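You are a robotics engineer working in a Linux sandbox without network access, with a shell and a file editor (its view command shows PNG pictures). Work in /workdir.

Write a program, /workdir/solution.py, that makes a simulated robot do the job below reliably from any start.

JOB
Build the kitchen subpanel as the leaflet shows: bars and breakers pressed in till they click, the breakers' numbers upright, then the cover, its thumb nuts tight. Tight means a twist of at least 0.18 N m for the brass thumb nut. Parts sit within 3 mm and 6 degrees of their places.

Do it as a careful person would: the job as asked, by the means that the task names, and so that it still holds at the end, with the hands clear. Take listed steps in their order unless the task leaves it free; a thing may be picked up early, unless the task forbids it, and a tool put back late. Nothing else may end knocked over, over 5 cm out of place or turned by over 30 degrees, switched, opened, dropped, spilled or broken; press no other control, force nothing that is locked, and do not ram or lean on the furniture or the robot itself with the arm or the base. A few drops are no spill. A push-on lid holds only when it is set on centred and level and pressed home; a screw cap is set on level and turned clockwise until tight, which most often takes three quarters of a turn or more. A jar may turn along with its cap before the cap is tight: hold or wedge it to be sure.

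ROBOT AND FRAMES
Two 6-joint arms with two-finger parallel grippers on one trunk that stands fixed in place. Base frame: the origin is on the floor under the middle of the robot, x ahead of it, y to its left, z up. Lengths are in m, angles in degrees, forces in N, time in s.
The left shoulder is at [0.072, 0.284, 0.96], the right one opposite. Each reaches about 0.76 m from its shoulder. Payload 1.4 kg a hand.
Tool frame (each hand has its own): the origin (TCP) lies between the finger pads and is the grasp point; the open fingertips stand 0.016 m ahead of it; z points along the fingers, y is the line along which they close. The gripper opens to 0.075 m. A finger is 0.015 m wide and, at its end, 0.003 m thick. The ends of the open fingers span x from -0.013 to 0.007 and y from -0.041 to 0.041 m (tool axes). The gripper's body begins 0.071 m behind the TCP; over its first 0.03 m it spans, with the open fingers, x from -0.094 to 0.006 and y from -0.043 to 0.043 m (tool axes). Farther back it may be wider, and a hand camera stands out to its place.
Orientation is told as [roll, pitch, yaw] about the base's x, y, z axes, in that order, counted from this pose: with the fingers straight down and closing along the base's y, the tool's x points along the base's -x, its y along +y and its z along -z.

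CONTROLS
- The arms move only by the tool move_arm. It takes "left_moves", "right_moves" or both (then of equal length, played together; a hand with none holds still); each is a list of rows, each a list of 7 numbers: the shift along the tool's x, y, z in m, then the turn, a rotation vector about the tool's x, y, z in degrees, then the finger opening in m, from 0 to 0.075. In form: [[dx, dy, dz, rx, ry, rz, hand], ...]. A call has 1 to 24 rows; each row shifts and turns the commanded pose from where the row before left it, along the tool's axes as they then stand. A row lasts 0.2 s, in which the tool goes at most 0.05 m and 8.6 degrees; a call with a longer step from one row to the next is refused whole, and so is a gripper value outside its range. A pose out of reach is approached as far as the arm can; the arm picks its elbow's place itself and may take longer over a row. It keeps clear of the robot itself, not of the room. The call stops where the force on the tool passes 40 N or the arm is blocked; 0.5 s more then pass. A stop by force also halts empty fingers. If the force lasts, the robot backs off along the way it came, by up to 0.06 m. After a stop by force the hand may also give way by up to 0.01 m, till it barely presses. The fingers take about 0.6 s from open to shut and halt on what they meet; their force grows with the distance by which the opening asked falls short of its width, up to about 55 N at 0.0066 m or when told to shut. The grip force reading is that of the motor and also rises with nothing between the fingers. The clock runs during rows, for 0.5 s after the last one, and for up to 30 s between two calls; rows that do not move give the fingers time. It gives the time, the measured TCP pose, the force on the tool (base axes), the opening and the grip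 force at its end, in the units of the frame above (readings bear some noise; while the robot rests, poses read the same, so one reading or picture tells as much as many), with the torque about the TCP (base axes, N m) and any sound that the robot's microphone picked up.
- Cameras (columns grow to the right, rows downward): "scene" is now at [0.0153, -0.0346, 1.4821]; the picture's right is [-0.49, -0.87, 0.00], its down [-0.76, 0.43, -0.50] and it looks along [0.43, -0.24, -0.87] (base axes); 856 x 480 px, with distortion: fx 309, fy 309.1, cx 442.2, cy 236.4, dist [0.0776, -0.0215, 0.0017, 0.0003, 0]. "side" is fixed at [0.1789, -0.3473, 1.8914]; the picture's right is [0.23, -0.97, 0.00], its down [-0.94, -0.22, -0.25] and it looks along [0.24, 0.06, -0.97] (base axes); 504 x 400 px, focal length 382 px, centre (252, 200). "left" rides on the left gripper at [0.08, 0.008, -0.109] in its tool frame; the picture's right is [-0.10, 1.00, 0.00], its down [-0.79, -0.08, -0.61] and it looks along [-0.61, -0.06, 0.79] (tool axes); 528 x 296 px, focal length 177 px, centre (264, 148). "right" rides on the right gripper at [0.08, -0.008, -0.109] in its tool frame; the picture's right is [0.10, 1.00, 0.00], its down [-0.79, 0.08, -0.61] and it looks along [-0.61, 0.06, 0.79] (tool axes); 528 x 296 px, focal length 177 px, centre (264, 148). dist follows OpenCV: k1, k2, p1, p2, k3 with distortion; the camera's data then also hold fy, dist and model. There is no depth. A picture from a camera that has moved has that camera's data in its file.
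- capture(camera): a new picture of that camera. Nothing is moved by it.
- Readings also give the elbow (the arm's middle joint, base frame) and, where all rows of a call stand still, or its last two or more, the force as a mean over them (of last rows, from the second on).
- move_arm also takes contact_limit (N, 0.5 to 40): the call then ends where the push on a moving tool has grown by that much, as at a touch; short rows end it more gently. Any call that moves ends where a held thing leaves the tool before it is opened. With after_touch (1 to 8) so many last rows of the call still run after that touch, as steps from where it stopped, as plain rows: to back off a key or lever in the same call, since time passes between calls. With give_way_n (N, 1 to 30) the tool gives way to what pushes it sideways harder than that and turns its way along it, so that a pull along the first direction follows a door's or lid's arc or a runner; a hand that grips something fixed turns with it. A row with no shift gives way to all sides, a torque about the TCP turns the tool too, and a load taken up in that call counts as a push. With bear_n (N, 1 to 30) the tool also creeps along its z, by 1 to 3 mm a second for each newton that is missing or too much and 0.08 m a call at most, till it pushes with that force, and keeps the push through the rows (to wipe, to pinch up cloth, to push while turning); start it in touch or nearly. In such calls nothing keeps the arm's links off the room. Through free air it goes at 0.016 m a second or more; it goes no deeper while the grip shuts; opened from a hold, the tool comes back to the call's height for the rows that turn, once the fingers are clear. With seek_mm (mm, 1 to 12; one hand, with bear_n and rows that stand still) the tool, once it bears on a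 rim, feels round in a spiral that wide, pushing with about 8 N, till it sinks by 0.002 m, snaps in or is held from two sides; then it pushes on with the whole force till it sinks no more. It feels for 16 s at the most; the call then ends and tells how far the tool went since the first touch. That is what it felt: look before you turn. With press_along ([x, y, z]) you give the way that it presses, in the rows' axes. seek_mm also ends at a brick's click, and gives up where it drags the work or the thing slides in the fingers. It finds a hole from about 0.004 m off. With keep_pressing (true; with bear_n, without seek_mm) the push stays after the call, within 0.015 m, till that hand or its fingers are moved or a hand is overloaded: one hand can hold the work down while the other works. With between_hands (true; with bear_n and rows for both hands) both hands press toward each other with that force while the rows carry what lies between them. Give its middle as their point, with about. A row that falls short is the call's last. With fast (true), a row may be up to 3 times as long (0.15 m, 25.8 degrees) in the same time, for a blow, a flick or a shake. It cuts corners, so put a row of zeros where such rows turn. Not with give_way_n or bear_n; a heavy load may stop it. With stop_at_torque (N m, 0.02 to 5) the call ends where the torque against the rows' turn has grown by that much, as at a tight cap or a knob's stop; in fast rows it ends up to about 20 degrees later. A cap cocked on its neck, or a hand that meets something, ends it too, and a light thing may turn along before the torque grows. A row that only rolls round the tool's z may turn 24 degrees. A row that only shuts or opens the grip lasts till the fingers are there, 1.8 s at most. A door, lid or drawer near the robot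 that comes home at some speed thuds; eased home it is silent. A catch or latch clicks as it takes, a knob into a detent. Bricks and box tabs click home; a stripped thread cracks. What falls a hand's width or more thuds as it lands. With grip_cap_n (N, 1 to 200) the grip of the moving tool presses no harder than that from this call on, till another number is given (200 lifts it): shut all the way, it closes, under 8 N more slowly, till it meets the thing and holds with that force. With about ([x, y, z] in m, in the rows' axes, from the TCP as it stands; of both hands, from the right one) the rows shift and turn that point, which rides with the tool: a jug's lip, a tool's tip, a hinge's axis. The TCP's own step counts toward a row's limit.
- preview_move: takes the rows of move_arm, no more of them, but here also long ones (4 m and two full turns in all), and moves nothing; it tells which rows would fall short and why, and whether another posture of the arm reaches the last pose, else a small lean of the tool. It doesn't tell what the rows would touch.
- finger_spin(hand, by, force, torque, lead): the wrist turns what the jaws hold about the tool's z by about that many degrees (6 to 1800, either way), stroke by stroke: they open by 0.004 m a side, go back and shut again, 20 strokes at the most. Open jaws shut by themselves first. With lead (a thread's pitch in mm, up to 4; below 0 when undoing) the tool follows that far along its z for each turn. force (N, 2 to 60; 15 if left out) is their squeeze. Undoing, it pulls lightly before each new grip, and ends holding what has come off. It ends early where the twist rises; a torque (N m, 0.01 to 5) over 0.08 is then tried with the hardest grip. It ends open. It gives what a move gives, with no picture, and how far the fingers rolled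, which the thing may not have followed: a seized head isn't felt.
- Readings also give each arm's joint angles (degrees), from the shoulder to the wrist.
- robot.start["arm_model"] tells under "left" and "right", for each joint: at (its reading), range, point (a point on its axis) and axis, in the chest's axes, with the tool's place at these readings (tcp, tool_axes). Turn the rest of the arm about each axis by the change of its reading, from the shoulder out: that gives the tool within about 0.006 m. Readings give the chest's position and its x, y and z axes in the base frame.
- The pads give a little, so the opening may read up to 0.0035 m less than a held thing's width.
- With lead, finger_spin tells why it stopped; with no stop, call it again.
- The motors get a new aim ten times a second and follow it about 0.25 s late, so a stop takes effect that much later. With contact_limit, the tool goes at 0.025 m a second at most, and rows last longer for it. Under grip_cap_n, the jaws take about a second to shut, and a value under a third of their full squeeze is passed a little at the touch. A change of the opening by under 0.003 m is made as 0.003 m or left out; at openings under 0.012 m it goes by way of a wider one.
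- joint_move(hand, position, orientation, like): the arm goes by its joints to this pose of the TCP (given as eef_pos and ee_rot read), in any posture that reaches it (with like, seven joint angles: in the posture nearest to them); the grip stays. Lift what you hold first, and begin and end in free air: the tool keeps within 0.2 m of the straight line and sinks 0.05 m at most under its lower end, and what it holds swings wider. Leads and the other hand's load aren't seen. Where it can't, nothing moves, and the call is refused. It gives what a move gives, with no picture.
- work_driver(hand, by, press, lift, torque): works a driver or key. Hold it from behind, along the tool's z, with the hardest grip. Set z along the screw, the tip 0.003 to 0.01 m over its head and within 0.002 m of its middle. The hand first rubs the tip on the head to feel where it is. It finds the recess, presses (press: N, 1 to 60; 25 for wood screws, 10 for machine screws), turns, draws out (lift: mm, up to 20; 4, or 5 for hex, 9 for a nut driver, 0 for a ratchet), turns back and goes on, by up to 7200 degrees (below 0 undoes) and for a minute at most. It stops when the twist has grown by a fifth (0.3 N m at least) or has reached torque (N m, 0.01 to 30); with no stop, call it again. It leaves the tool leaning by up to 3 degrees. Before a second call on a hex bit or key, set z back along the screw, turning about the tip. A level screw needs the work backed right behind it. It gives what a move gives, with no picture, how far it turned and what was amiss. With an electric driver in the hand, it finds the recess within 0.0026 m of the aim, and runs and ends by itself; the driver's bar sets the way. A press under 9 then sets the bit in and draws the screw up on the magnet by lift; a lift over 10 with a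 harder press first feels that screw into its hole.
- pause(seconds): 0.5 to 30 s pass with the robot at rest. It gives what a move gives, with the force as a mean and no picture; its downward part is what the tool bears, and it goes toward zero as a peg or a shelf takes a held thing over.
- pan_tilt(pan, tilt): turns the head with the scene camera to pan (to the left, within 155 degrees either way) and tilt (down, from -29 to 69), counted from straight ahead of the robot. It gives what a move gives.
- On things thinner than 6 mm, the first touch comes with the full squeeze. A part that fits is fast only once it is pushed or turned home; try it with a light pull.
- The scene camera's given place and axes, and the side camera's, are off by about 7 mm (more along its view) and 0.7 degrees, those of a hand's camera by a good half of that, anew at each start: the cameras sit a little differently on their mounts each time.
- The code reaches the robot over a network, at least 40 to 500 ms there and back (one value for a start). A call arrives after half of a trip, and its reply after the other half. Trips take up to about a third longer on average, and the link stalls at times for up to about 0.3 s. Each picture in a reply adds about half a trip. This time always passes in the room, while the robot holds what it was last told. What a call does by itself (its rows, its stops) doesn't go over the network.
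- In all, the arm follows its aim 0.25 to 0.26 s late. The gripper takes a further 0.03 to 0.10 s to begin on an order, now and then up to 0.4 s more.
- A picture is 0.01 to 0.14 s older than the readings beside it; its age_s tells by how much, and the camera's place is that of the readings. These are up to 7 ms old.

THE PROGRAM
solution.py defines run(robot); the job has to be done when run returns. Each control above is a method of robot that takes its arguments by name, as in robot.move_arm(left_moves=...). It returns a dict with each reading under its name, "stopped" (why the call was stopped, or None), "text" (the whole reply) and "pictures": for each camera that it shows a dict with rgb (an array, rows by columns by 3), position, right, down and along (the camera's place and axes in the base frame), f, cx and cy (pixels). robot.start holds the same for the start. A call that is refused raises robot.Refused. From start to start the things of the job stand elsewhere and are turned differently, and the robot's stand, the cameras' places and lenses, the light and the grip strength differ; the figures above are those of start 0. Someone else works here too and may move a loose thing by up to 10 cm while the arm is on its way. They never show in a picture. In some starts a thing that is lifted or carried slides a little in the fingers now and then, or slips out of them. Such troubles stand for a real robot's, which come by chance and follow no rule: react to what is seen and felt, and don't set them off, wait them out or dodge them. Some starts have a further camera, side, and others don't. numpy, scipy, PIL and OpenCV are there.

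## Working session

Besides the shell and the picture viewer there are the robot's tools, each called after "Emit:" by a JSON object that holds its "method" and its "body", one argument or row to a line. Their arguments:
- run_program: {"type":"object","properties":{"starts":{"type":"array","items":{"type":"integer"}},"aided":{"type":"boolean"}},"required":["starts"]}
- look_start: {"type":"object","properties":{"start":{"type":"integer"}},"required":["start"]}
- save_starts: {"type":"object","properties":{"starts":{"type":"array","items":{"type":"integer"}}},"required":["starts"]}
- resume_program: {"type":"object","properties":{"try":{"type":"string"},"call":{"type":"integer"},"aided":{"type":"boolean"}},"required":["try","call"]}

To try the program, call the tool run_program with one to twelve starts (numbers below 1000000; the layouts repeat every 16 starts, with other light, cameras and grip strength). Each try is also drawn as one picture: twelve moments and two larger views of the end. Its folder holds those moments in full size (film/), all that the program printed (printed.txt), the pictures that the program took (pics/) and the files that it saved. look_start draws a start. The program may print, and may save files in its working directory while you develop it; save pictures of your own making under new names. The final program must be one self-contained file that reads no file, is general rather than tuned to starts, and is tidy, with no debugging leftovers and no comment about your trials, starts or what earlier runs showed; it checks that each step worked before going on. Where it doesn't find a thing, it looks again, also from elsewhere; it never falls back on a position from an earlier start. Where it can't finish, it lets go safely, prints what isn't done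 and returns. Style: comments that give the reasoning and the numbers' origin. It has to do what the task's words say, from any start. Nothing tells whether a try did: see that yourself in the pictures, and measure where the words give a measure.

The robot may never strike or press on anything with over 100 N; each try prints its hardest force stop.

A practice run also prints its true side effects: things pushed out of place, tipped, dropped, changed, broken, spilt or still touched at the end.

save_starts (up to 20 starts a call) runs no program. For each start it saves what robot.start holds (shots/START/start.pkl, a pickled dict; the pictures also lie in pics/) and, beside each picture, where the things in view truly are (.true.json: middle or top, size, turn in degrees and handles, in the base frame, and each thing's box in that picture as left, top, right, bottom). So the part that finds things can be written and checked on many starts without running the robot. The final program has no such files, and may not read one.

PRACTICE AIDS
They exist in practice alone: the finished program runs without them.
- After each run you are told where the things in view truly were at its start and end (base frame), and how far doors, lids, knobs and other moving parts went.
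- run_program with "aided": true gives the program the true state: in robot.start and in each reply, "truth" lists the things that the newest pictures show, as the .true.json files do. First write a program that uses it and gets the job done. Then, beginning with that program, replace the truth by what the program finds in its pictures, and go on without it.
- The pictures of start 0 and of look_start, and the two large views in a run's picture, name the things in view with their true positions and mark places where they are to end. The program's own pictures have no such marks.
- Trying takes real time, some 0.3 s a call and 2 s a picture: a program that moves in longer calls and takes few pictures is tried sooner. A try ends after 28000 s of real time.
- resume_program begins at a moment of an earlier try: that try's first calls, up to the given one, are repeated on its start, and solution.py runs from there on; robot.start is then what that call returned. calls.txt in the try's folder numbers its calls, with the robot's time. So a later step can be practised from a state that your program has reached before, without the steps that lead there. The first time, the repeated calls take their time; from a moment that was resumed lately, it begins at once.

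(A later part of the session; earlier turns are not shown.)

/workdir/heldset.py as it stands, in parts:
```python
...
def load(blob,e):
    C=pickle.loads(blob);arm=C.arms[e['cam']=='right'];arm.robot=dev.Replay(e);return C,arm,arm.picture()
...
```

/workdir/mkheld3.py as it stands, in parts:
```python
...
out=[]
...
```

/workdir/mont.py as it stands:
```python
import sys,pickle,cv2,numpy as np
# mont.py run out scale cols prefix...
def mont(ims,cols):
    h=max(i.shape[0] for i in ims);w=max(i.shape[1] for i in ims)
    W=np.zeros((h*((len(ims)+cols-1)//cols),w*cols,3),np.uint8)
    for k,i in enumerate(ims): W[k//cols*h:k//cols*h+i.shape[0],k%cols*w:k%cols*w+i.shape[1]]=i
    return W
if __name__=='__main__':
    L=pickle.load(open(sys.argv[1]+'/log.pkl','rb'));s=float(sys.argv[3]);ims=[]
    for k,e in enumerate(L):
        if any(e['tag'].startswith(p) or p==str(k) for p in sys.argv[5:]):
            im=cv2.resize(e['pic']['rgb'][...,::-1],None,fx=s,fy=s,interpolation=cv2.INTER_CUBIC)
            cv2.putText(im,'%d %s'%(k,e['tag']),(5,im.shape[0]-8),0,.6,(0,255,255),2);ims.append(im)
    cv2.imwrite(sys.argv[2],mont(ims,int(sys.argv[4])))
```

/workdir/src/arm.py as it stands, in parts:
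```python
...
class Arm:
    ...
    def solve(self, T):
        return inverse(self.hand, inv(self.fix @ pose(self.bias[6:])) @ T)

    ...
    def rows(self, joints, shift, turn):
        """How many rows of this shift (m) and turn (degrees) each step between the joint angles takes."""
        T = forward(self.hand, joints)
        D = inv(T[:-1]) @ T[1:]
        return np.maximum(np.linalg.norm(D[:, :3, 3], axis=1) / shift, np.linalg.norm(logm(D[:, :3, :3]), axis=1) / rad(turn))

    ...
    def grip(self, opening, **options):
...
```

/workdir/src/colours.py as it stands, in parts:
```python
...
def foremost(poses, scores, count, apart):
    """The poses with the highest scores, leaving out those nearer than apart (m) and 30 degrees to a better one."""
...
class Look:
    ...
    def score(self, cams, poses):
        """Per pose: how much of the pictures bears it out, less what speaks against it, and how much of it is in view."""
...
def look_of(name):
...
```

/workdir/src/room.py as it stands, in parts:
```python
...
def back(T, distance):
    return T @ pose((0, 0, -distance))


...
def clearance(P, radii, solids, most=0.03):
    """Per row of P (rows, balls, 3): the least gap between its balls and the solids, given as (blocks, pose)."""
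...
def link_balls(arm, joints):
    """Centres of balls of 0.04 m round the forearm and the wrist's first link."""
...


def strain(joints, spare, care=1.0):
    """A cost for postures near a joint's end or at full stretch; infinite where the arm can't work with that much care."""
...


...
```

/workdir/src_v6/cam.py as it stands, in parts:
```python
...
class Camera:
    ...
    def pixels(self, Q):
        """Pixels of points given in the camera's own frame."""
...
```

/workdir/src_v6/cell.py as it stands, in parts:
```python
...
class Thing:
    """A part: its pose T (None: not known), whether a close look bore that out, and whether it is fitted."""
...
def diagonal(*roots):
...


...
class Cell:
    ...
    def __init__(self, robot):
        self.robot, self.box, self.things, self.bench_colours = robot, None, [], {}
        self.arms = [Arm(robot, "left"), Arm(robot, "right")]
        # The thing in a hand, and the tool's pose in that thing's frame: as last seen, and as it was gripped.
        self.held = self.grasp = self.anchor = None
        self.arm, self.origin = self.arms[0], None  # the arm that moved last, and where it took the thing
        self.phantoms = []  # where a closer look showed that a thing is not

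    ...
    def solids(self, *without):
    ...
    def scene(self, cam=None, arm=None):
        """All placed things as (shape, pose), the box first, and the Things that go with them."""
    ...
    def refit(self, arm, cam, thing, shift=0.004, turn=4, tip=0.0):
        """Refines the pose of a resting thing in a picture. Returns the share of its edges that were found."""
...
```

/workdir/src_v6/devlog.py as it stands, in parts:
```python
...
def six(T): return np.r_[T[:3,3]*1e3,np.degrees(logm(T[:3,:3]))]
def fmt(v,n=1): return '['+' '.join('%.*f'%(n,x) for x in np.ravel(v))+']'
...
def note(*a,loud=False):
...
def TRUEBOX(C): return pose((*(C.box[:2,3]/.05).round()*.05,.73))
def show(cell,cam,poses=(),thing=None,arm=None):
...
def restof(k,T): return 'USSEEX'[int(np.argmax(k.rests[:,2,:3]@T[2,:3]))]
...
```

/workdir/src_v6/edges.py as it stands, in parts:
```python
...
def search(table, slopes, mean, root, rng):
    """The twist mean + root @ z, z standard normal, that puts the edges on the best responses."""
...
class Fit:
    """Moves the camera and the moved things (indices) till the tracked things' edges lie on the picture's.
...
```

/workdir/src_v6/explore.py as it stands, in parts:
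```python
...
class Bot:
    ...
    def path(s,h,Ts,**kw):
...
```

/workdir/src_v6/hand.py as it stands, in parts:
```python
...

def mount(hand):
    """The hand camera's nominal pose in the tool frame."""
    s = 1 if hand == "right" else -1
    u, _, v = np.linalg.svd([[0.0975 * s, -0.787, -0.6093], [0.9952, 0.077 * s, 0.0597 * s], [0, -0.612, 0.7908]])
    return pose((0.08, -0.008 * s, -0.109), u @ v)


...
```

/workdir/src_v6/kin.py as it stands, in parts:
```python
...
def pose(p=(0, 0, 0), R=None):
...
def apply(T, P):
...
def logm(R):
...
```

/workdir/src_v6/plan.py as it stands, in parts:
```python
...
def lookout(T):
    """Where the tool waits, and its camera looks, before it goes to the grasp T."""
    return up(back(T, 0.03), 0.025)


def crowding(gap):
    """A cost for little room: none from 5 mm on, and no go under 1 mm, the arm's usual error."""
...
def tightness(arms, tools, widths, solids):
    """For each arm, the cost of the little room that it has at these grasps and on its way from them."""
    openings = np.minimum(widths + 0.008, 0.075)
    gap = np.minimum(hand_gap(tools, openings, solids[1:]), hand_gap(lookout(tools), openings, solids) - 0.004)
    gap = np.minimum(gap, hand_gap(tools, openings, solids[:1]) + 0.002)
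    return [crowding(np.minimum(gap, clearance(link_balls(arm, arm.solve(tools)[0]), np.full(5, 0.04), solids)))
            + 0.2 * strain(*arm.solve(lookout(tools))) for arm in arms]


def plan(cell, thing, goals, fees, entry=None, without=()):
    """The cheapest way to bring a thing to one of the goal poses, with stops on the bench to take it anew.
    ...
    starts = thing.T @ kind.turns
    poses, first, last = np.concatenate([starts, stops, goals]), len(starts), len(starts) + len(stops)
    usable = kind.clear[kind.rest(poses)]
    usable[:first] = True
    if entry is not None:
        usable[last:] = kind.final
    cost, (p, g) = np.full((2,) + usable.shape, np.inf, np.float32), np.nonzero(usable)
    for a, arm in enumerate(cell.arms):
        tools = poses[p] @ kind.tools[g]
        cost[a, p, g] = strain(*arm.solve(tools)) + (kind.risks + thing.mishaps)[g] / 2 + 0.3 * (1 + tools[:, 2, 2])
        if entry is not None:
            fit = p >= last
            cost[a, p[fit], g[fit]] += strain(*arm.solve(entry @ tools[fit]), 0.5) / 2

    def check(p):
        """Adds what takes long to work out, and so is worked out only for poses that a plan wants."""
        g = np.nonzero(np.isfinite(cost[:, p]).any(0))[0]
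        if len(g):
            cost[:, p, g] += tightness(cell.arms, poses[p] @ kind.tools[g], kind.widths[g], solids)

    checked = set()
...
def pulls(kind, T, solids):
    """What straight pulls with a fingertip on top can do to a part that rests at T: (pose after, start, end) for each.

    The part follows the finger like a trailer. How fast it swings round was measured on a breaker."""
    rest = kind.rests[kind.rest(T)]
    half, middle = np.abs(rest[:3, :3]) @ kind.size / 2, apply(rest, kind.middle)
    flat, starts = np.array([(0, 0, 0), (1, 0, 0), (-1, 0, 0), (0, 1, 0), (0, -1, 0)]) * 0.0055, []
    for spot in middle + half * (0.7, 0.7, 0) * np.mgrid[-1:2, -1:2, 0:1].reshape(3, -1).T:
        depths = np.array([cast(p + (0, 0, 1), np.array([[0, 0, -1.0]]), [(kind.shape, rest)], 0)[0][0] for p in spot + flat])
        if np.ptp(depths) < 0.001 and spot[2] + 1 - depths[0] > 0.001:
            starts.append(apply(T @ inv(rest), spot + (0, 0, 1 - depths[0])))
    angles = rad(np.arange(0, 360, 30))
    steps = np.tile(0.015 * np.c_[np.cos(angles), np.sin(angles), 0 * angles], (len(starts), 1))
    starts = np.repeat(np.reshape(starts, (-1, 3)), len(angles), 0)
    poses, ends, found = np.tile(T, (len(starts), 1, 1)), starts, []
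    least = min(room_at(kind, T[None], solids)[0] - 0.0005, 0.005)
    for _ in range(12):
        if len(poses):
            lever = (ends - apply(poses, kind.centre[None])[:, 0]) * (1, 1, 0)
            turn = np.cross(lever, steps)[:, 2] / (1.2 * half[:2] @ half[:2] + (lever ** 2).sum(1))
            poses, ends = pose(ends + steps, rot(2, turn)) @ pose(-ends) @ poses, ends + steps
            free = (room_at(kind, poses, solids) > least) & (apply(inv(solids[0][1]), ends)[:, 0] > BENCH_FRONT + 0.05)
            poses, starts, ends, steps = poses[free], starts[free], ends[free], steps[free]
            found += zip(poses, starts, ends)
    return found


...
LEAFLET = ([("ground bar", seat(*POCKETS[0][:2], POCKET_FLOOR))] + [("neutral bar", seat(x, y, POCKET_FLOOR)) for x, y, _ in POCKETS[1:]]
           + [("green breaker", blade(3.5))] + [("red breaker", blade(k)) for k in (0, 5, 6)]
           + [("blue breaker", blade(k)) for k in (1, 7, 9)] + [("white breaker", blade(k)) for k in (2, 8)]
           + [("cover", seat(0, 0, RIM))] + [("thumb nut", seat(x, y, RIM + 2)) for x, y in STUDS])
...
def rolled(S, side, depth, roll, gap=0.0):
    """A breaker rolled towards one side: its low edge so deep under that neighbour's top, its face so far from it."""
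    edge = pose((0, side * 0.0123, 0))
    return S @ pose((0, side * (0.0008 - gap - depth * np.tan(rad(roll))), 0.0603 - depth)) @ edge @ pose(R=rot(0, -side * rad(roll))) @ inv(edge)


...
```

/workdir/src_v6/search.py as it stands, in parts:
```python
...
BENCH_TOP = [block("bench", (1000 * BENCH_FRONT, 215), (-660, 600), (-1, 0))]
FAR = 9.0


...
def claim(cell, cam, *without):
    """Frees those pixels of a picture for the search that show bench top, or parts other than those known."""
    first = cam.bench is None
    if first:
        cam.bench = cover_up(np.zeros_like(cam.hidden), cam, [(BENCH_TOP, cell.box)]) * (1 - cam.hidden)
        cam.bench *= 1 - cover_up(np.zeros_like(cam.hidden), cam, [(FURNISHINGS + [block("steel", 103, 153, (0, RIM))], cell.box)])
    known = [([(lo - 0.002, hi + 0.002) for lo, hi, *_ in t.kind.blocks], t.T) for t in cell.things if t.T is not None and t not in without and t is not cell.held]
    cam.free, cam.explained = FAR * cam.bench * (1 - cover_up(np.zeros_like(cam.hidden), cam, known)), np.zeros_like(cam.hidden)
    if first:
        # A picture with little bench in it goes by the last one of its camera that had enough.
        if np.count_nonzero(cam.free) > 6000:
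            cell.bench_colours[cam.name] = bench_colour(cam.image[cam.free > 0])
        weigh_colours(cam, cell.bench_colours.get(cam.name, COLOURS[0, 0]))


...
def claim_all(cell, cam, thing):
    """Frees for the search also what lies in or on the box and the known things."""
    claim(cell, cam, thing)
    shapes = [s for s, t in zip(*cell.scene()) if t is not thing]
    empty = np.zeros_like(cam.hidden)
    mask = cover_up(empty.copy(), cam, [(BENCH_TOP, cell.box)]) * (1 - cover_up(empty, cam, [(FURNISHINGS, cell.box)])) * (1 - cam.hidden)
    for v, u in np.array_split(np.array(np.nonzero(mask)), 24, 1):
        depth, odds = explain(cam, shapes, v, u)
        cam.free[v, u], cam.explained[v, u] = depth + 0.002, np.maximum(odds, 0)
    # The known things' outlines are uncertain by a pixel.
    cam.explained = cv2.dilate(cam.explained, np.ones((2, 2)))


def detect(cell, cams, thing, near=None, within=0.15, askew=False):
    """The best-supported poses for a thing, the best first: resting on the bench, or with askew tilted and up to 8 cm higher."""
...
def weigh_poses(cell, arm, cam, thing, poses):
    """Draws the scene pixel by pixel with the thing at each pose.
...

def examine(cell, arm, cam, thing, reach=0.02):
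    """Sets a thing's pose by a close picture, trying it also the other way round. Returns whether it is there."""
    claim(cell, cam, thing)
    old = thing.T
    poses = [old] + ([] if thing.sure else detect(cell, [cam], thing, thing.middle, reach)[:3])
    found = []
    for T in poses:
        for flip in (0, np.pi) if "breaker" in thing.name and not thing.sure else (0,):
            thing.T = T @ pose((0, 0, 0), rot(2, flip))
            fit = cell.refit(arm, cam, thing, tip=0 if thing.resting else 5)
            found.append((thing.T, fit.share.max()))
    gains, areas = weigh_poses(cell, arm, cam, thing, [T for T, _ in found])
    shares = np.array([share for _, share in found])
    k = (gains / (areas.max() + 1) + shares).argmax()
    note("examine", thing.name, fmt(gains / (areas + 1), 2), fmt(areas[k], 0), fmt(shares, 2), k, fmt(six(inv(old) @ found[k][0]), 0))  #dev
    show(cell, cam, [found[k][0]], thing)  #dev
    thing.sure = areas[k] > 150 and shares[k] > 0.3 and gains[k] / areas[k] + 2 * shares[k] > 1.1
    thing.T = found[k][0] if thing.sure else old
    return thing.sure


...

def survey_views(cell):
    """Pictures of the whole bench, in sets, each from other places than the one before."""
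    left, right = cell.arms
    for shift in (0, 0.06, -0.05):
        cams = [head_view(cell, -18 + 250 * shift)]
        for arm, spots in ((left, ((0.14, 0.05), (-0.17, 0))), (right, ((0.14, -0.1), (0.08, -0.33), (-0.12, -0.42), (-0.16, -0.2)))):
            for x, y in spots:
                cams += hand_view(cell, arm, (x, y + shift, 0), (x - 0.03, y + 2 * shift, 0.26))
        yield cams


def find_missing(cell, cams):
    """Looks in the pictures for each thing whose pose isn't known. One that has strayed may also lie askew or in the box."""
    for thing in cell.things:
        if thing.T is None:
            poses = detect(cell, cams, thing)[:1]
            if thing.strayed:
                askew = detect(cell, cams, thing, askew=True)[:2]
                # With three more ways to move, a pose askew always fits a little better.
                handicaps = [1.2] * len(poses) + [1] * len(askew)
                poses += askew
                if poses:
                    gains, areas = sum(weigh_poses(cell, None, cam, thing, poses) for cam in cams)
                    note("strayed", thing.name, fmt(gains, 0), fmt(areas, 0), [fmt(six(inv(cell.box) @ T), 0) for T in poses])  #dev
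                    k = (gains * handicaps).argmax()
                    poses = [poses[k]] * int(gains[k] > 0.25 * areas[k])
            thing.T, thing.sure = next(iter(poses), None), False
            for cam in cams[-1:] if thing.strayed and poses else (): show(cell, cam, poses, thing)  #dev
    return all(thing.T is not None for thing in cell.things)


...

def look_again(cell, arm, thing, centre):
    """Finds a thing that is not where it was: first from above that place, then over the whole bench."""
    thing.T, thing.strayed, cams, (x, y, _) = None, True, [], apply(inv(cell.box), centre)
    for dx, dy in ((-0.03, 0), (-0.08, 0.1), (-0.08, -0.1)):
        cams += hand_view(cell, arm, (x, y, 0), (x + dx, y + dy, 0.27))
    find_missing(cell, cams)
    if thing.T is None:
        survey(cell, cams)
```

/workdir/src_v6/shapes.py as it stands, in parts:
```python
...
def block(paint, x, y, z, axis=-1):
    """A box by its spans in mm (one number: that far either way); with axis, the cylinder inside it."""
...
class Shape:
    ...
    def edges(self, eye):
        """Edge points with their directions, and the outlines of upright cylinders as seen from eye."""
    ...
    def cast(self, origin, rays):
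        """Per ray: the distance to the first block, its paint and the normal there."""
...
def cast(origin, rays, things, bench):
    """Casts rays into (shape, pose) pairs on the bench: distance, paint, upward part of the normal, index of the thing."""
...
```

```bash
cd /workdir; python - <<'E'
import re
def sub(f,a,b,n=1):
    s=open(f).read();assert s.count(a)>=1,(f,a);open(f,'w').write(s.replace(a,b) if n==0 else s.replace(a,b,n))
f='src/plan.py'
sub(f,'''    """Where the tool waits, and its camera looks, before it goes to the grasp T."""
    return up(back(T, 0.03), 0.025)
''','''    """Where the tool waits, and its camera looks, before it goes to the grasp T: high enough for a view from 30 degrees up."""
    height = np.clip(0.085 - T[..., 2, :3] @ (EYE - PAD - (0, 0, 0.03)), 0.025, 0.085)
    return pose(np.multiply.outer(height, (0, 0, 1))) @ back(T, 0.03)


def blind(views, tools, solids):
    """Whether something stands between the camera, with the tool at each of the views, and the pads' place at the tool poses."""
    sight = np.linspace(apply(views, EYE[None])[:, 0], apply(tools, PAD[None])[:, 0], 24, axis=1)[:, 1:-2]
    return clearance(sight, np.full(sight.shape[1], 0.003), solids, 0.001) < 0
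''')
sub(f,'''    return [crowding(np.minimum(gap, clearance(link_balls(arm, arm.solve(tools)[0]), np.full(5, 0.04), solids)))
            + 0.2 * strain(*arm.solve(lookout(tools))) for arm in arms]''','''    return [crowding(np.minimum(gap, clearance(link_balls(arm, arm.solve(tools)[0]), np.full(5, 0.04), solids)))
            + 0.2 * strain(*arm.solve(lookout(tools))) + 3 * blind(lookout(tools), tools, solids[1:]) for arm in arms]''')
sub(f,'''            cost[:, p, g] += tightness(cell.arms, poses[p] @ kind.tools[g], kind.widths[g], solids)
''','''            tools = poses[p] @ kind.tools[g]
            cost[:, p, g] += tightness(cell.arms, tools, kind.widths[g], solids)
            if entry is not None and p >= last:
                cost[:, p, g[blind(up(tools, 0.01), up(tools, 0.01), solids[1:])]] = np.inf
''')
sub(f,'''    flat, starts = np.array([(0, 0, 0), (1, 0, 0), (-1, 0, 0), (0, 1, 0), (0, -1, 0)]) * 0.0055, []
    for spot in middle + half * (0.7, 0.7, 0) * np.mgrid[-1:2, -1:2, 0:1].reshape(3, -1).T:
        depths = np.array([cast(p + (0, 0, 1), np.array([[0, 0, -1.0]]), [(kind.shape, rest)], 0)[0][0] for p in spot + flat])
        if np.ptp(depths) < 0.001 and spot[2] + 1 - depths[0] > 0.001:
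            starts.append(apply(T @ inv(rest), spot + (0, 0, 1 - depths[0])))
''','''    flat, starts = np.array([(0, 0, 0), (1, 0, 0), (-1, 0, 0), (0, 1, 0), (0, -1, 0)]) * 0.0055, []
    lo, hi = np.sort(apply(rest, [b[:2] for b in kind.blocks]), 1).transpose(1, 0, 2)
    for spot in (middle + half * 0.7 * np.mgrid[-1:2, -1:2, 0:1].reshape(3, -1).T) * (1, 1, 0):
        tops = [(hi[:, 2] * ((lo <= p) & (p <= hi))[:, :2].all(1)).max() for p in spot + flat]
        if np.ptp(tops) < 0.001 < tops[0]:
            starts.append(apply(T @ inv(rest), spot + (0, 0, tops[0])))
''')
sub(f,'0.0603 - depth','NOSE / 1000 - depth')
sub('src/hand.py','''

def mount(hand):''','''EYE = np.array([0.08, 0, -0.109])  # about where a hand's camera sits


def mount(hand):''')
sub('src/hand.py','pose((0.08, -0.008 * s, -0.109), u @ v)','pose(EYE - (0, 0.008 * s, 0), u @ v)')

f='src/search.py'
s=open(f).read()
a=s.index('def examine(');b=s.index('def survey_views(')
s=s[:a]+'''def judge(cell, arm, cam, thing, poses):
    """Fits a thing's edges to a picture from each of the poses.

    Returns the fitted poses, their merits, and whether the picture bears each out by both colours and edges."""
    old, found, shares = thing.T, [], np.zeros(len(poses))
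    for k, thing.T in enumerate(poses):
        shares[k] = cell.refit(arm, cam, thing, tip=0 if thing.resting else 5).share.max()
        found.append(thing.T)
    thing.T = old
    gains, areas = weigh_poses(cell, arm, cam, thing, found)
    cell.last_judge = gains / (areas + 1), areas, shares  #dev
    return np.array(found), gains / (areas.max() + 1) + shares, (areas > 150) & (shares > 0.3) & (gains / (areas + 1) + 2 * shares > 1.1)


def either_way(thing, poses):
    """The poses and, since only its toggle tells a breaker's ends apart, those with them swapped."""
    return [T @ pose(R=rot(2, turn)) for T in poses for turn in ((0, np.pi) if "breaker" in thing.name else (0,))]


def examine(cell, arm, cam, thing, reach=0.02):
    """Sets a thing's pose by a close picture, seeking it within this reach. Returns whether it is there."""
    claim(cell, cam, thing)
    poses = [thing.T] if thing.sure else either_way(thing, [thing.T] + detect(cell, [cam], thing, thing.middle, reach)[:3])
    poses, merits, borne = judge(cell, arm, cam, thing, poses)
    k = merits.argmax()
    note("examine", thing.name, *[fmt(v, 2) for v in cell.last_judge[::2]], fmt(cell.last_judge[1][k], 0), k, borne[k], fmt(six(inv(thing.T) @ poses[k]), 0))  #dev
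    show(cell, cam, [poses[k]], thing)  #dev
    thing.T, thing.sure = poses[k] if borne[k] else thing.T, borne[k]
    return thing.sure


def confirm(cell, cams, thing, poses):
    """The first of the poses that one of the three pictures that show most of it bears out, refined; or None."""
    for T in poses:
        shown = np.array([look_of(thing.name).score([cam], T[None])[1][0] for cam in cams])
        verdicts = [judge(cell, None, cams[k], thing, either_way(thing, [T])) for k in np.argsort(-shown)[:3] if shown[k]]
        way = np.argmax(sum(merits for _, merits, _ in verdicts))
        for found, _, borne in verdicts:
            if borne[way]:
                return found[way]
    return None


def refit_held(cell, arm, cam):
    """Finds the held thing's pose in the fingers. Returns the share of its edges that were found.

    Between flat pads it stays within a millimetre or two of where it was gripped, unless its weight has drawn it down."""
    thing, rng, tool, last = cell.held, np.random.default_rng(0), cam.T @ inv(arm.mount), cell.grasp
    shapes, things = cell.scene(cam, arm)
    k = things.index(thing)
    claim(cell, cam)
    cam.free = FAR * (1 - cam.hidden)
    downs = np.linspace(cell.down, -tool[2, :3], 9) * (1, 0, 1)
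    downs /= np.linalg.norm(downs, axis=1, keepdims=True)
    shifts = (rot(1, rng.normal(size=1500) * 0.1) @ rng.choice(downs, 1500)[..., None])[..., 0] * rng.uniform(0.005, 0.035, (1500, 1))
    slides = tool @ pose(PAD + shifts, rot(1, rng.normal(size=1500) * 0.05)) @ pose(-PAD) @ inv(cell.anchor)
    starts = [tool @ inv(grasp) for grasp in (cell.anchor, last)[:1 + cell.slid]]
    starts += list(foremost(slides, look_of(thing.name).score([cam], slides)[0], 3, 0.006))
    poses, shares, doubts = [], [], []
    for n, T in enumerate(starts):
        grasp, shapes[k] = inv(T) @ tool, (thing.shape, T)
        # Blur makes a thing look nearer or farther, so along the line of sight a picture hardly outweighs the pose at the grip.
        ray = (cam.T[:3, 3] - apply(T, thing.kind.middle)) @ T[:3, :3]
        slide = 0.003 * np.eye(3) if n else 0.0016 * (np.eye(3) - 0.5 * np.outer(ray, ray) / (ray @ ray))
        turn = grasp[:3, :3] * rad([0.7, 3, 0.7])
        root = np.block([[slide @ grasp[:3, :3] * (1, 0.25, 1), np.cross(apply(grasp, PAD), turn.T).T], [np.zeros((3, 3)), turn]])
        fit = Fit(cam, shapes, [k], [k], diagonal(np.zeros((6, 0)), root), BENCH)
        moved = inv(tool) @ fit.things[k][1] @ cell.anchor
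        shift = (apply(moved, PAD) - PAD) * (1, 0, 1)
        along = (downs @ shift).max()
        doubt = 2 * logm(moved[:3, :3])[1] ** 2
        if n:
            doubt += 0.1 if along > 0.003 and np.sqrt(shift @ shift - along ** 2 + 1e-12) < 0.002 + 0.2 * along else np.inf
        else:
            doubt += 0.02 * (np.linalg.solve(root, fit.x[6:])[:3] ** 2).sum()
        poses.append(fit.things[k][1]), shares.append(fit.share[k]), doubts.append(doubt)
    gains, areas = weigh_poses(cell, arm, cam, thing, poses)
    best = (gains / (areas.max() + 1) + shares - doubts).argmax()
    cell.last_held = (gains / (areas.max() + 1), np.array(shares), np.array(doubts), [inv(tool) @ T for T in poses], best)  #dev
    cell.grasp, cell.slid = inv(poses[best]) @ tool, bool(best)
    return shares[best]


'''+s[b:]
a=s.index('def find_missing(');b=s.index('def look_again(')
s=s[:a]+'''def find_missing(cell, cams, guess=False):
    """Looks in the pictures for each thing whose pose isn't known. One that has strayed may also lie askew or in the box.

    With guess, the likeliest pose will do where the pictures bear none out."""
    for thing in cell.things:
        if thing.T is None:
            poses = detect(cell, cams, thing)[:4]
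            T = confirm(cell, cams, thing, poses)
            if T is None and thing.strayed:
                askew = detect(cell, cams, thing, askew=True)[:4]
                T, poses = confirm(cell, cams, thing, askew), poses + askew
            if thing.strayed or T is None: note("find", thing.name, T is not None, len(poses), fmt(six(inv(cell.box) @ (poses[0] if T is None else T)), 0) if poses else "")  #dev
            thing.T, thing.sure = poses[0] if T is None and guess and poses else T, False
            for cam in cams[-1:] if thing.strayed and thing.T is not None else (): show(cell, cam, [thing.T], thing)  #dev
    return all(thing.T is not None for thing in cell.things)


def survey(cell, cams=()):
    """Looks over the bench till all things are found."""
    cams = list(cams)
    for k, more in enumerate(survey_views(cell)):
        cams = cams[-12:] + more
        if find_missing(cell, cams, k > 0):
            break


'''+s[b:]
open(f,'w').write(s)
sub(f,'''FAR = 9.0
''','''# What stands on the bench is masked with 15 mm to spare: a carton's edge would pass for brass.
CLUTTER = [(lo - 0.015 * (lo[2] == 0), hi + 0.015 * (lo[2] == 0)) for lo, hi, *_ in FURNISHINGS]
FAR = 9.0
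''')
sub(f,'[(FURNISHINGS + [block("steel", 103','[(CLUTTER + [block("steel", 103')
sub(f,'[(FURNISHINGS, cell.box)]','[(CLUTTER, cell.box)]')
sub('src/cell.py','''        self.held = self.grasp = self.anchor = None
''','''        self.held = self.grasp = self.anchor = None
        self.down, self.slid = None, False  # the way its weight pulled when it was lifted (tool axes), and whether it followed
''')
E
cat > theld.py <<'E'
from heldset import *
import time
D=pickle.load(open('data/held3.pk','rb'));rows=[];t0=time.time()
for d in D:
    st=None
    for blob,e in d['pics']:
        C,arm,cam=load(blob,e);C.anchor=d['G'];C.down=d['g0'];C.grasp,C.slid=st or (d['G'],False)
        sh=refit_held(C,arm,cam);st=C.grasp,C.slid;m=C.held.kind.middle
        tr=d['c']-apply(inv(d['G']),m);err=apply(inv(C.grasp),m)-d['c'];rows.append((d['name'],err,tr))
        if np.linalg.norm(err)>.004 or C.slid:
            g,s,dd,P,b=C.last_held
            print(d['run'],e['n'],d['name'][:5],'true',fmt(tr*1e3,0),'err',fmt(err*1e3,0),b,fmt(g,2),fmt(s,2),fmt(dd,2),[fmt((apply(T,m)-apply(inv(d['G']),m))[[0,2]]*1e3,0) for T in P])
for n in ('bar','breaker'):
    E=np.array([r[1] for r in rows if n in r[0]])*1e3;print(n,len(E),fmt(np.median(E,0)),fmt(np.percentile(np.abs(E),90,0)))
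print(time.time()-t0)
E
python mkheld3.py && python theld.py
```

```text
Counter({'green breaker': 6, 'ground bar': 5, 'red breaker': 4, 'blue breaker': 4, 'white breaker': 4, 'neutral bar': 3})
20 81 groun true [5 2 -4] err [-5 -1 4] 0 [0.71 0.68 0.65 0.41] [0.41 0.44 0.40 0.51] [0.01 0.10 0.10 0.11] ['[1 0]', '[-4 4]', '[-11 16]', '[-0 14]']
20 86 groun true [5 2 -4] err [-5 -2 4] 0 [0.08 -0.07 -0.83 0.05] [0.51 0.00 0.00 0.52] [0.00 0.11 inf 0.10] ['[0 0]', '[-8 13]', '[-24 18]', '[-10 14]']
23 68 groun true [-2 -1 2] err [-1 0 2] 1 [0.37 0.42 0.43 0.37] [0.40 0.46 0.46 0.36] [0.00 0.10 inf inf] ['[-1 -0]', '[-4 5]', '[-7 11]', '[-11 17]']
bar 13 [-0.9 0.2 0.3] [3.9 1.6 3.7]
breaker 28 [-0.9 0.2 1.3] [1.3 0.8 1.7]
25.75784993171692
```

```bash
cd /workdir; sed -i 's/doubt += 0.1 if along/doubt += 0.15 if along/' src/search.py; python heldset.py; cat tdet.py; python - <<'E'
import sys;sys.path[:0]=['/workdir/src']
import pickle,work
C=pickle.load(open('/workdir/data/3.cell','rb'));print(C.__dict__.keys(),len(C.cams),C.cams[0].__dict__.keys(),C.truth[:2] if isinstance(C.truth,list) else type(C.truth))
E
```

```text
20 81 groun x [7 2 -3] [5 1 -4] [1 5 -6] g0 [0.8 0.6] g [0.8 0.6] pad-mid [-20 35]
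32
import sys,time,os;os.environ['OPENBLAS_NUM_THREADS']='1';sys.path[:0]=['/workdir/src']
import dev,pickle
from lab import *
cv2.setNumThreads(1)
STOCK=['cover','green breaker']+['red breaker']*3+['blue breaker']*3+['white breaker']*2+['ground bar']+['neutral bar']*2+['thumb nut']*4
def restof(t): return int(np.argmax(t.kind.rests[:,2,:3]@t.T[2,:3]))
for s in map(int,sys.argv[1:]):
    C=pickle.load(open(f'data/{s}.cell','rb'));t0=time.time()
    for c in C.cams: c.image=c.rgb.astype(np.float32)
    C.things=[Thing(n) for n in STOCK]
    for t in C.things: t.T=detect(C,C.cams,t)
    tr=[u for u in C.truth];rows=[]
    for t in C.things:
        if t.T is None: rows.append((t,None,None));continue
        m=apply(t.T,t.kind.middle);c=[u for u in tr if t.name in u['name']]
        u=min(c,key=lambda u:np.hypot(*(m-u['centre'])[:2]));rows.append((t,u,m-u['centre']))
    off=np.median([r[2] for r in rows if r[1]],0);off[2]=0;out=[]
    for t,u,d in rows:
        if u is None: out.append(t.name+' MISSING');continue
        d=(d-off)*1e3;ax=t.T[:3,0 if 'breaker' in t.name else 1];dy=(np.degrees(np.arctan2(ax[1],ax[0]))-u['yaw']+45)%90-45
        bad=np.hypot(*d[:2])>8 or abs(d[2])>2.5 or (abs(dy)>8 and 'nut' not in t.name) or t.dev[1][0]<.35
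        if bad: out.append('%s r%d d%s y%.0f ag %.2f'%(t.name,restof(t),fmt(d,0),dy,t.dev[1][0]))
    print(s,'%.1fs'%(time.time()-t0),'minag %.2f'%min(t.dev[1][0] for t in C.things if t.T is not None),out,flush=True)
    for c in C.cams:
        for k in('image','odds','free','bench'): c.__dict__.pop(k,None)
    pickle.dump(C,open(f'data/{s}.det','wb'))
dict_keys(['robot', 'box', 'things', 'arms', 'held', 'grasp', 'cams', 'truth']) 17 dict_keys(['rgb', 'T', 'f', 'c', 'dist', 'h', 'w', 'hidden']) [{'name': 'grey subpanel cover', 'centre': [0.455, 0.233, 0.74], 'size': [0.3, 0.2, 0.02], 'yaw': 178.0, 'tilt': 0, 'foot_top_z': [0.73, 0.75]}, {'name': 'red breaker', 'centre': [0.576, -0.412, 0.764], 'size': [0.025, 0.076, 0.069], 'yaw': -93.0, 'tilt': 0, 'foot_top_z': [0.73, 0.799]}]
```

```bash
cd /workdir; cat > tdet.py <<'E'
import sys,time,os;os.environ['OPENBLAS_NUM_THREADS']='1';sys.path[:0]=['/workdir/src']
import dev,pickle
from work import *
import search
cv2.setNumThreads(1)
def loadcell(s):
    C=pickle.load(open(f'data/{s}.cell','rb'));C.bench_colours={};C.phantoms=[]
    for c in C.cams:
        c.image=c.rgb.astype(np.float32);c.name='scene' if c.w>600 else 'hand';c.bench=c.odds=None;c.free=c.explained=np.zeros_like(c.hidden)
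    C.things=[Thing(name) for name in TELLTALE for part,_ in LEAFLET if part==name]
    return C
if __name__=='__main__':
  for s in map(int,sys.argv[1:]):
    C=loadcell(s);t0=time.time();notes=[];search.note=lambda *a,**k:notes.append(' '.join(map(str,a[1:])))
    find_missing(C,C.cams,True)
    tr=[u for u in C.truth];rows=[]
    for t in C.things:
        if t.T is None: rows.append((t,None,None));continue
        m=t.middle;c=[u for u in tr if t.name in u['name']]
        u=min(c,key=lambda u:np.hypot(*(m-u['centre'])[:2]));rows.append((t,u,m-u['centre']))
    off=np.median([r[2] for r in rows if r[1]],0);off[2]=0;out=[]
    for t,u,d in rows:
        if u is None: out.append(t.name+' MISSING');continue
        d=(d-off)*1e3;ax=t.T[:3,0 if 'breaker' in t.name else 1];dy=(np.degrees(np.arctan2(ax[1],ax[0]))-u['yaw']+45)%90-45
        bad=np.hypot(*d[:2])>8 or abs(d[2])>2.5 or (abs(dy)>8 and 'nut' not in t.name)
        if bad: out.append('%s %s d%s y%.0f'%(t.name,restof(t.kind,t.T),fmt(d,0),dy))
    print(s,'%.0fs'%(time.time()-t0),out,notes,flush=True)
    del C.cams;pickle.dump(C,open(f'data/{s}.det','wb'))
E
python tdet.py 0 1 2 3 4 5 6 7 > o1 2>&1 & python tdet.py 8 9 10 11 12 13 14 > o2 2>&1; wait; cat o1 o2
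```

```text
0 15s ['thumb nut U d[-73 -310 -1] y25'] []
1 22s ['red breaker S d[1 -1 0] y-15', 'thumb nut U d[25 -74 -1] y4'] []
2 22s ['blue breaker S d[-2 -10 0] y0', 'thumb nut U d[0 -51 -1] y-35'] []
3 21s ['blue breaker S d[-8 -1 0] y-0', 'thumb nut U d[74 -130 -1] y5'] []
4 21s ['thumb nut U d[45 -162 -1] y35'] []
5 22s ['neutral bar S d[8 0 0] y0', 'thumb nut U d[-30 -47 -1] y32'] ['thumb nut False 4 [1 -215 0 0 0 83]']
6 20s ['cover U d[-8 2 -0] y-0', 'thumb nut U d[-4 -64 -1] y29'] ['thumb nut False 4 [-38 -170 0 0 0 -17]']
7 15s ['thumb nut U d[3 53 -1] y-26'] []
8 24s ['thumb nut U d[-0 53 -1] y-14'] []
9 23s ['neutral bar U d[1 2 5] y-2', 'thumb nut U d[84 -95 -1] y-21'] []
10 11s ['green breaker MISSING', 'thumb nut U d[35 -85 -1] y-19'] ['green breaker False 0 ']
11 20s ['ground bar S d[-5 10 0] y-0', 'thumb nut U d[-65 11 -1] y-41'] []
12 21s ['neutral bar S d[6 6 0] y-1', 'thumb nut U d[49 25 -1] y27'] []
13 18s ['thumb nut U d[-45 -135 -1] y-33'] []
14 18s ['blue breaker S d[-0 2 0] y-11', 'neutral bar S d[-1 9 0] y-0', 'thumb nut U d[142 30 -1] y26'] []
```

```bash
cd /workdir; cat > t1.py <<'E'
from tdet import *
from mont import mont
s,name=int(sys.argv[1]),sys.argv[2];C=loadcell(s);C.things=pickle.load(open(f'data/{s}.det','rb')).things
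us=[u for u in C.truth if name in u['name']];u=us[int(sys.argv[3])];P=apply(C.box@inv(TRUEBOX(C)),u['centre']) if s not in(0,) else u['centre'];print(u,C.box[:3,3],TRUEBOX(C)[:3,3])
t=min([t for t in C.things if name in t.name],key=lambda t:9 if t.T is None else np.linalg.norm(t.middle-P));ims=[]
for c in C.cams:
    Q=apply(inv(c.T),P);uv=c.pixels(Q).astype(int)
    if Q[2]>0 and (uv>0).all() and (uv<(c.w,c.h)).all() and not c.hidden[uv[1],uv[0]]:
        claim(C,c,t);r=int(c.f[0]*.07/Q[2])
        cut=lambda im:cv2.resize(cv2.getRectSubPix(im,(2*r,2*r),tuple(map(float,uv))),(200,200),interpolation=cv2.INTER_CUBIC)
        a=cut((255*(c.rgb/255.)**.7).astype('uint8')[...,::-1].copy());k=2*PAINTS.index(TELLTALE[t.name])
        b=cut(np.dstack([(c.odds[...,k]*127+128),(c.odds[...,k+1]*127+128),(c.free>0)*255]).astype('uint8'))
        ims.append(np.r_[a,b])
cv2.imwrite('v/a.png',np.concatenate(ims[:8],1))
E
python t1.py 10 green 0
```

```text
{'name': 'wide green breaker', 'centre': [0.72, -0.348, 0.755], 'size': [0.05, 0.076, 0.069], 'yaw': -140.0, 'tilt': 90, 'foot_top_z': [0.73, 0.78]} [ 0.5574 -0.0959  0.73  ] [ 0.55 -0.1   0.73]
```

View /workdir/v/a.png

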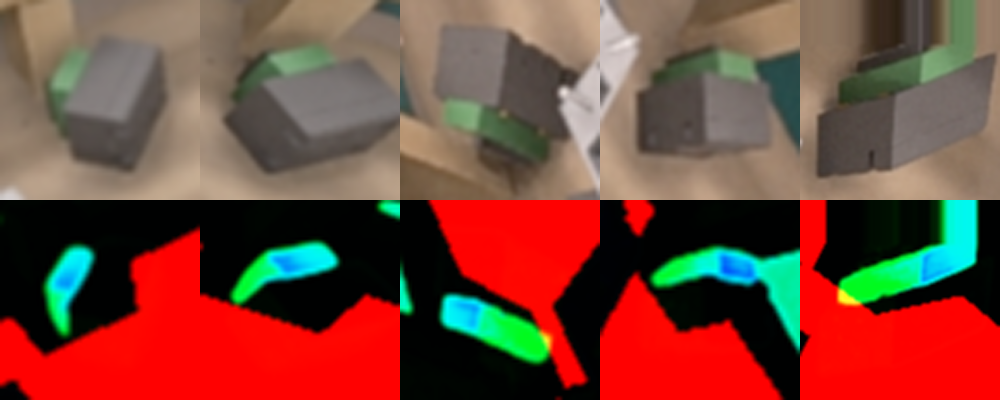

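```bash
cd /workdir; python - <<'E'
def sub(f,a,b,n=1):
    s=open(f).read();assert s.count(a)>=1,(f,a);open(f,'w').write(s.replace(a,b) if n==0 else s.replace(a,b,n))
f='src/search.py'
sub(f,'''# What stands on the bench is masked with 15 mm to spare: a carton's edge would pass for brass.
CLUTTER = [(lo - 0.015 * (lo[2] == 0), hi + 0.015 * (lo[2] == 0)) for lo, hi, *_ in FURNISHINGS]
''','''# The cartons are masked with 15 mm to spare: a yellow one's edge would pass for brass.
CLUTTER = FURNISHINGS + [(FURNISHINGS[-1][0] - 0.015, FURNISHINGS[-1][1] + 0.015)]
''')
E
python tdet.py 10 & python t1.py 9 neutral 0; cp v/a.png v/b.png;  python t1.py 9 neutral 1; wait; python - <<'E'
import cv2,numpy as np
a,b=cv2.imread('/workdir/v/b.png')[:200],cv2.imread('/workdir/v/a.png')[:200];w=max(a.shape[1],b.shape[1]);p=lambda x:np.pad(x,((0,0),(0,w-x.shape[1]),(0,0)))
cv2.imwrite('/workdir/v/a.png',np.r_[p(a),p(b)])
E
```

```text
{'name': 'short neutral bar', 'centre': [0.341, 0.391, 0.737], 'size': [0.07, 0.014, 0.024], 'yaw': -58.0, 'tilt': 90, 'foot_top_z': [0.73, 0.744]} [0.4928 0.2438 0.73  ] [0.5  0.25 0.73]
{'name': 'short neutral bar', 'centre': [0.632, 0.201, 0.737], 'size': [0.07, 0.014, 0.024], 'yaw': 105.0, 'tilt': 90, 'foot_top_z': [0.73, 0.744]} [0.4928 0.2438 0.73  ] [0.5  0.25 0.73]
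10 14s ['thumb nut U d[35 -85 -1] y11'] []
```

View /workdir/v/a.png

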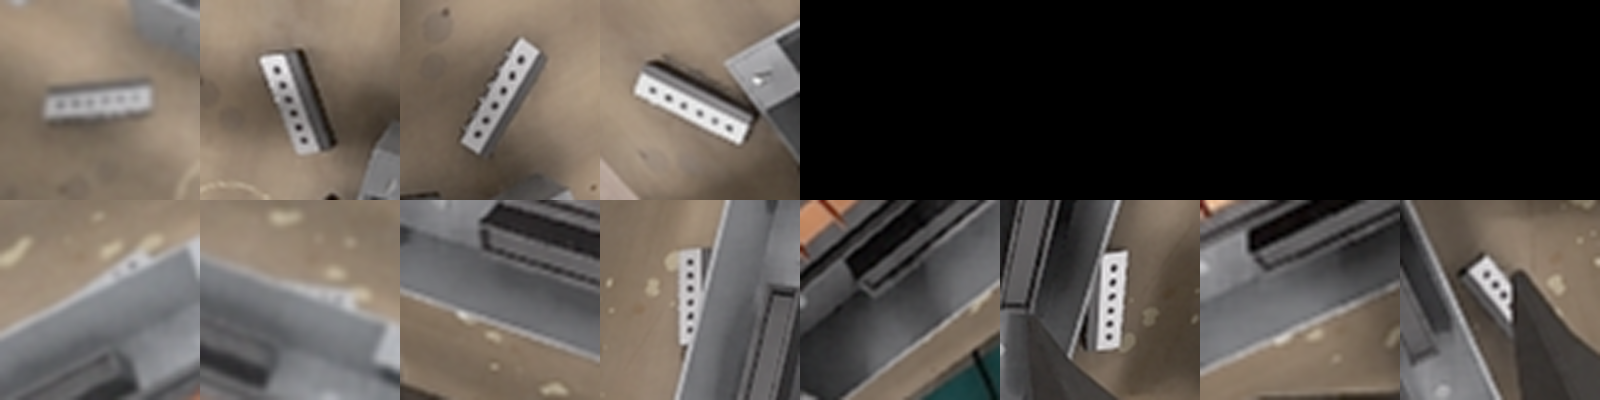

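```bash
cd /workdir; python - <<'E'
f='src/search.py'
s=open(f).read()
a=s.index('def confirm(');b=s.index('def refit_held(')
s=s[:a]+'''def confirm(cell, cams, thing, poses):
    """The best of the poses at the first place where one of the three pictures that show most of it bears that out; or None."""
    while poses:
        middles = apply(np.array(poses), thing.kind.middle[None])[:, 0]
        near = np.linalg.norm(middles - middles[0], axis=1) < 0.03
        shown = np.array([look_of(thing.name).score([cam], poses[0][None])[1][0] for cam in cams])
        verdicts = [judge(cell, None, cams[k], thing, either_way(thing, np.array(poses)[near])) for k in np.argsort(-shown)[:3] if shown[k]]
        best = np.argmax(sum(merits for _, merits, _ in verdicts))
        for found, _, borne in verdicts:
            if borne[best]:
                return found[best]
        poses = list(np.array(poses)[~near])
    return None


'''+s[b:]
open(f,'w').write(s)
E
python tdet.py 0 1 2 3 4 5 6 7 > o1 2>&1 & python tdet.py 8 9 10 11 12 13 14 > o2 2>&1; wait; cat o1 o2 | sed "s/'thumb nut U[^']*'//"
```

```text
0 26s [] []
1 33s ['red breaker S d[1 -1 0] y-15', ] []
2 31s ['blue breaker S d[-2 -10 0] y-0', ] []
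3 31s ['neutral bar U d[-3 -1 5] y0', ] []
4 32s [] []
5 28s [] ['thumb nut False 4 [1 -215 0 0 0 82]']
6 33s ['cover U d[-8 2 -0] y-0', ] []
7 31s [] []
8 35s [] []
9 33s [] []
10 21s [] []
11 30s [] []
12 31s [] []
13 28s [] []
14 28s ['blue breaker S d[-0 2 0] y-11', ] []
```

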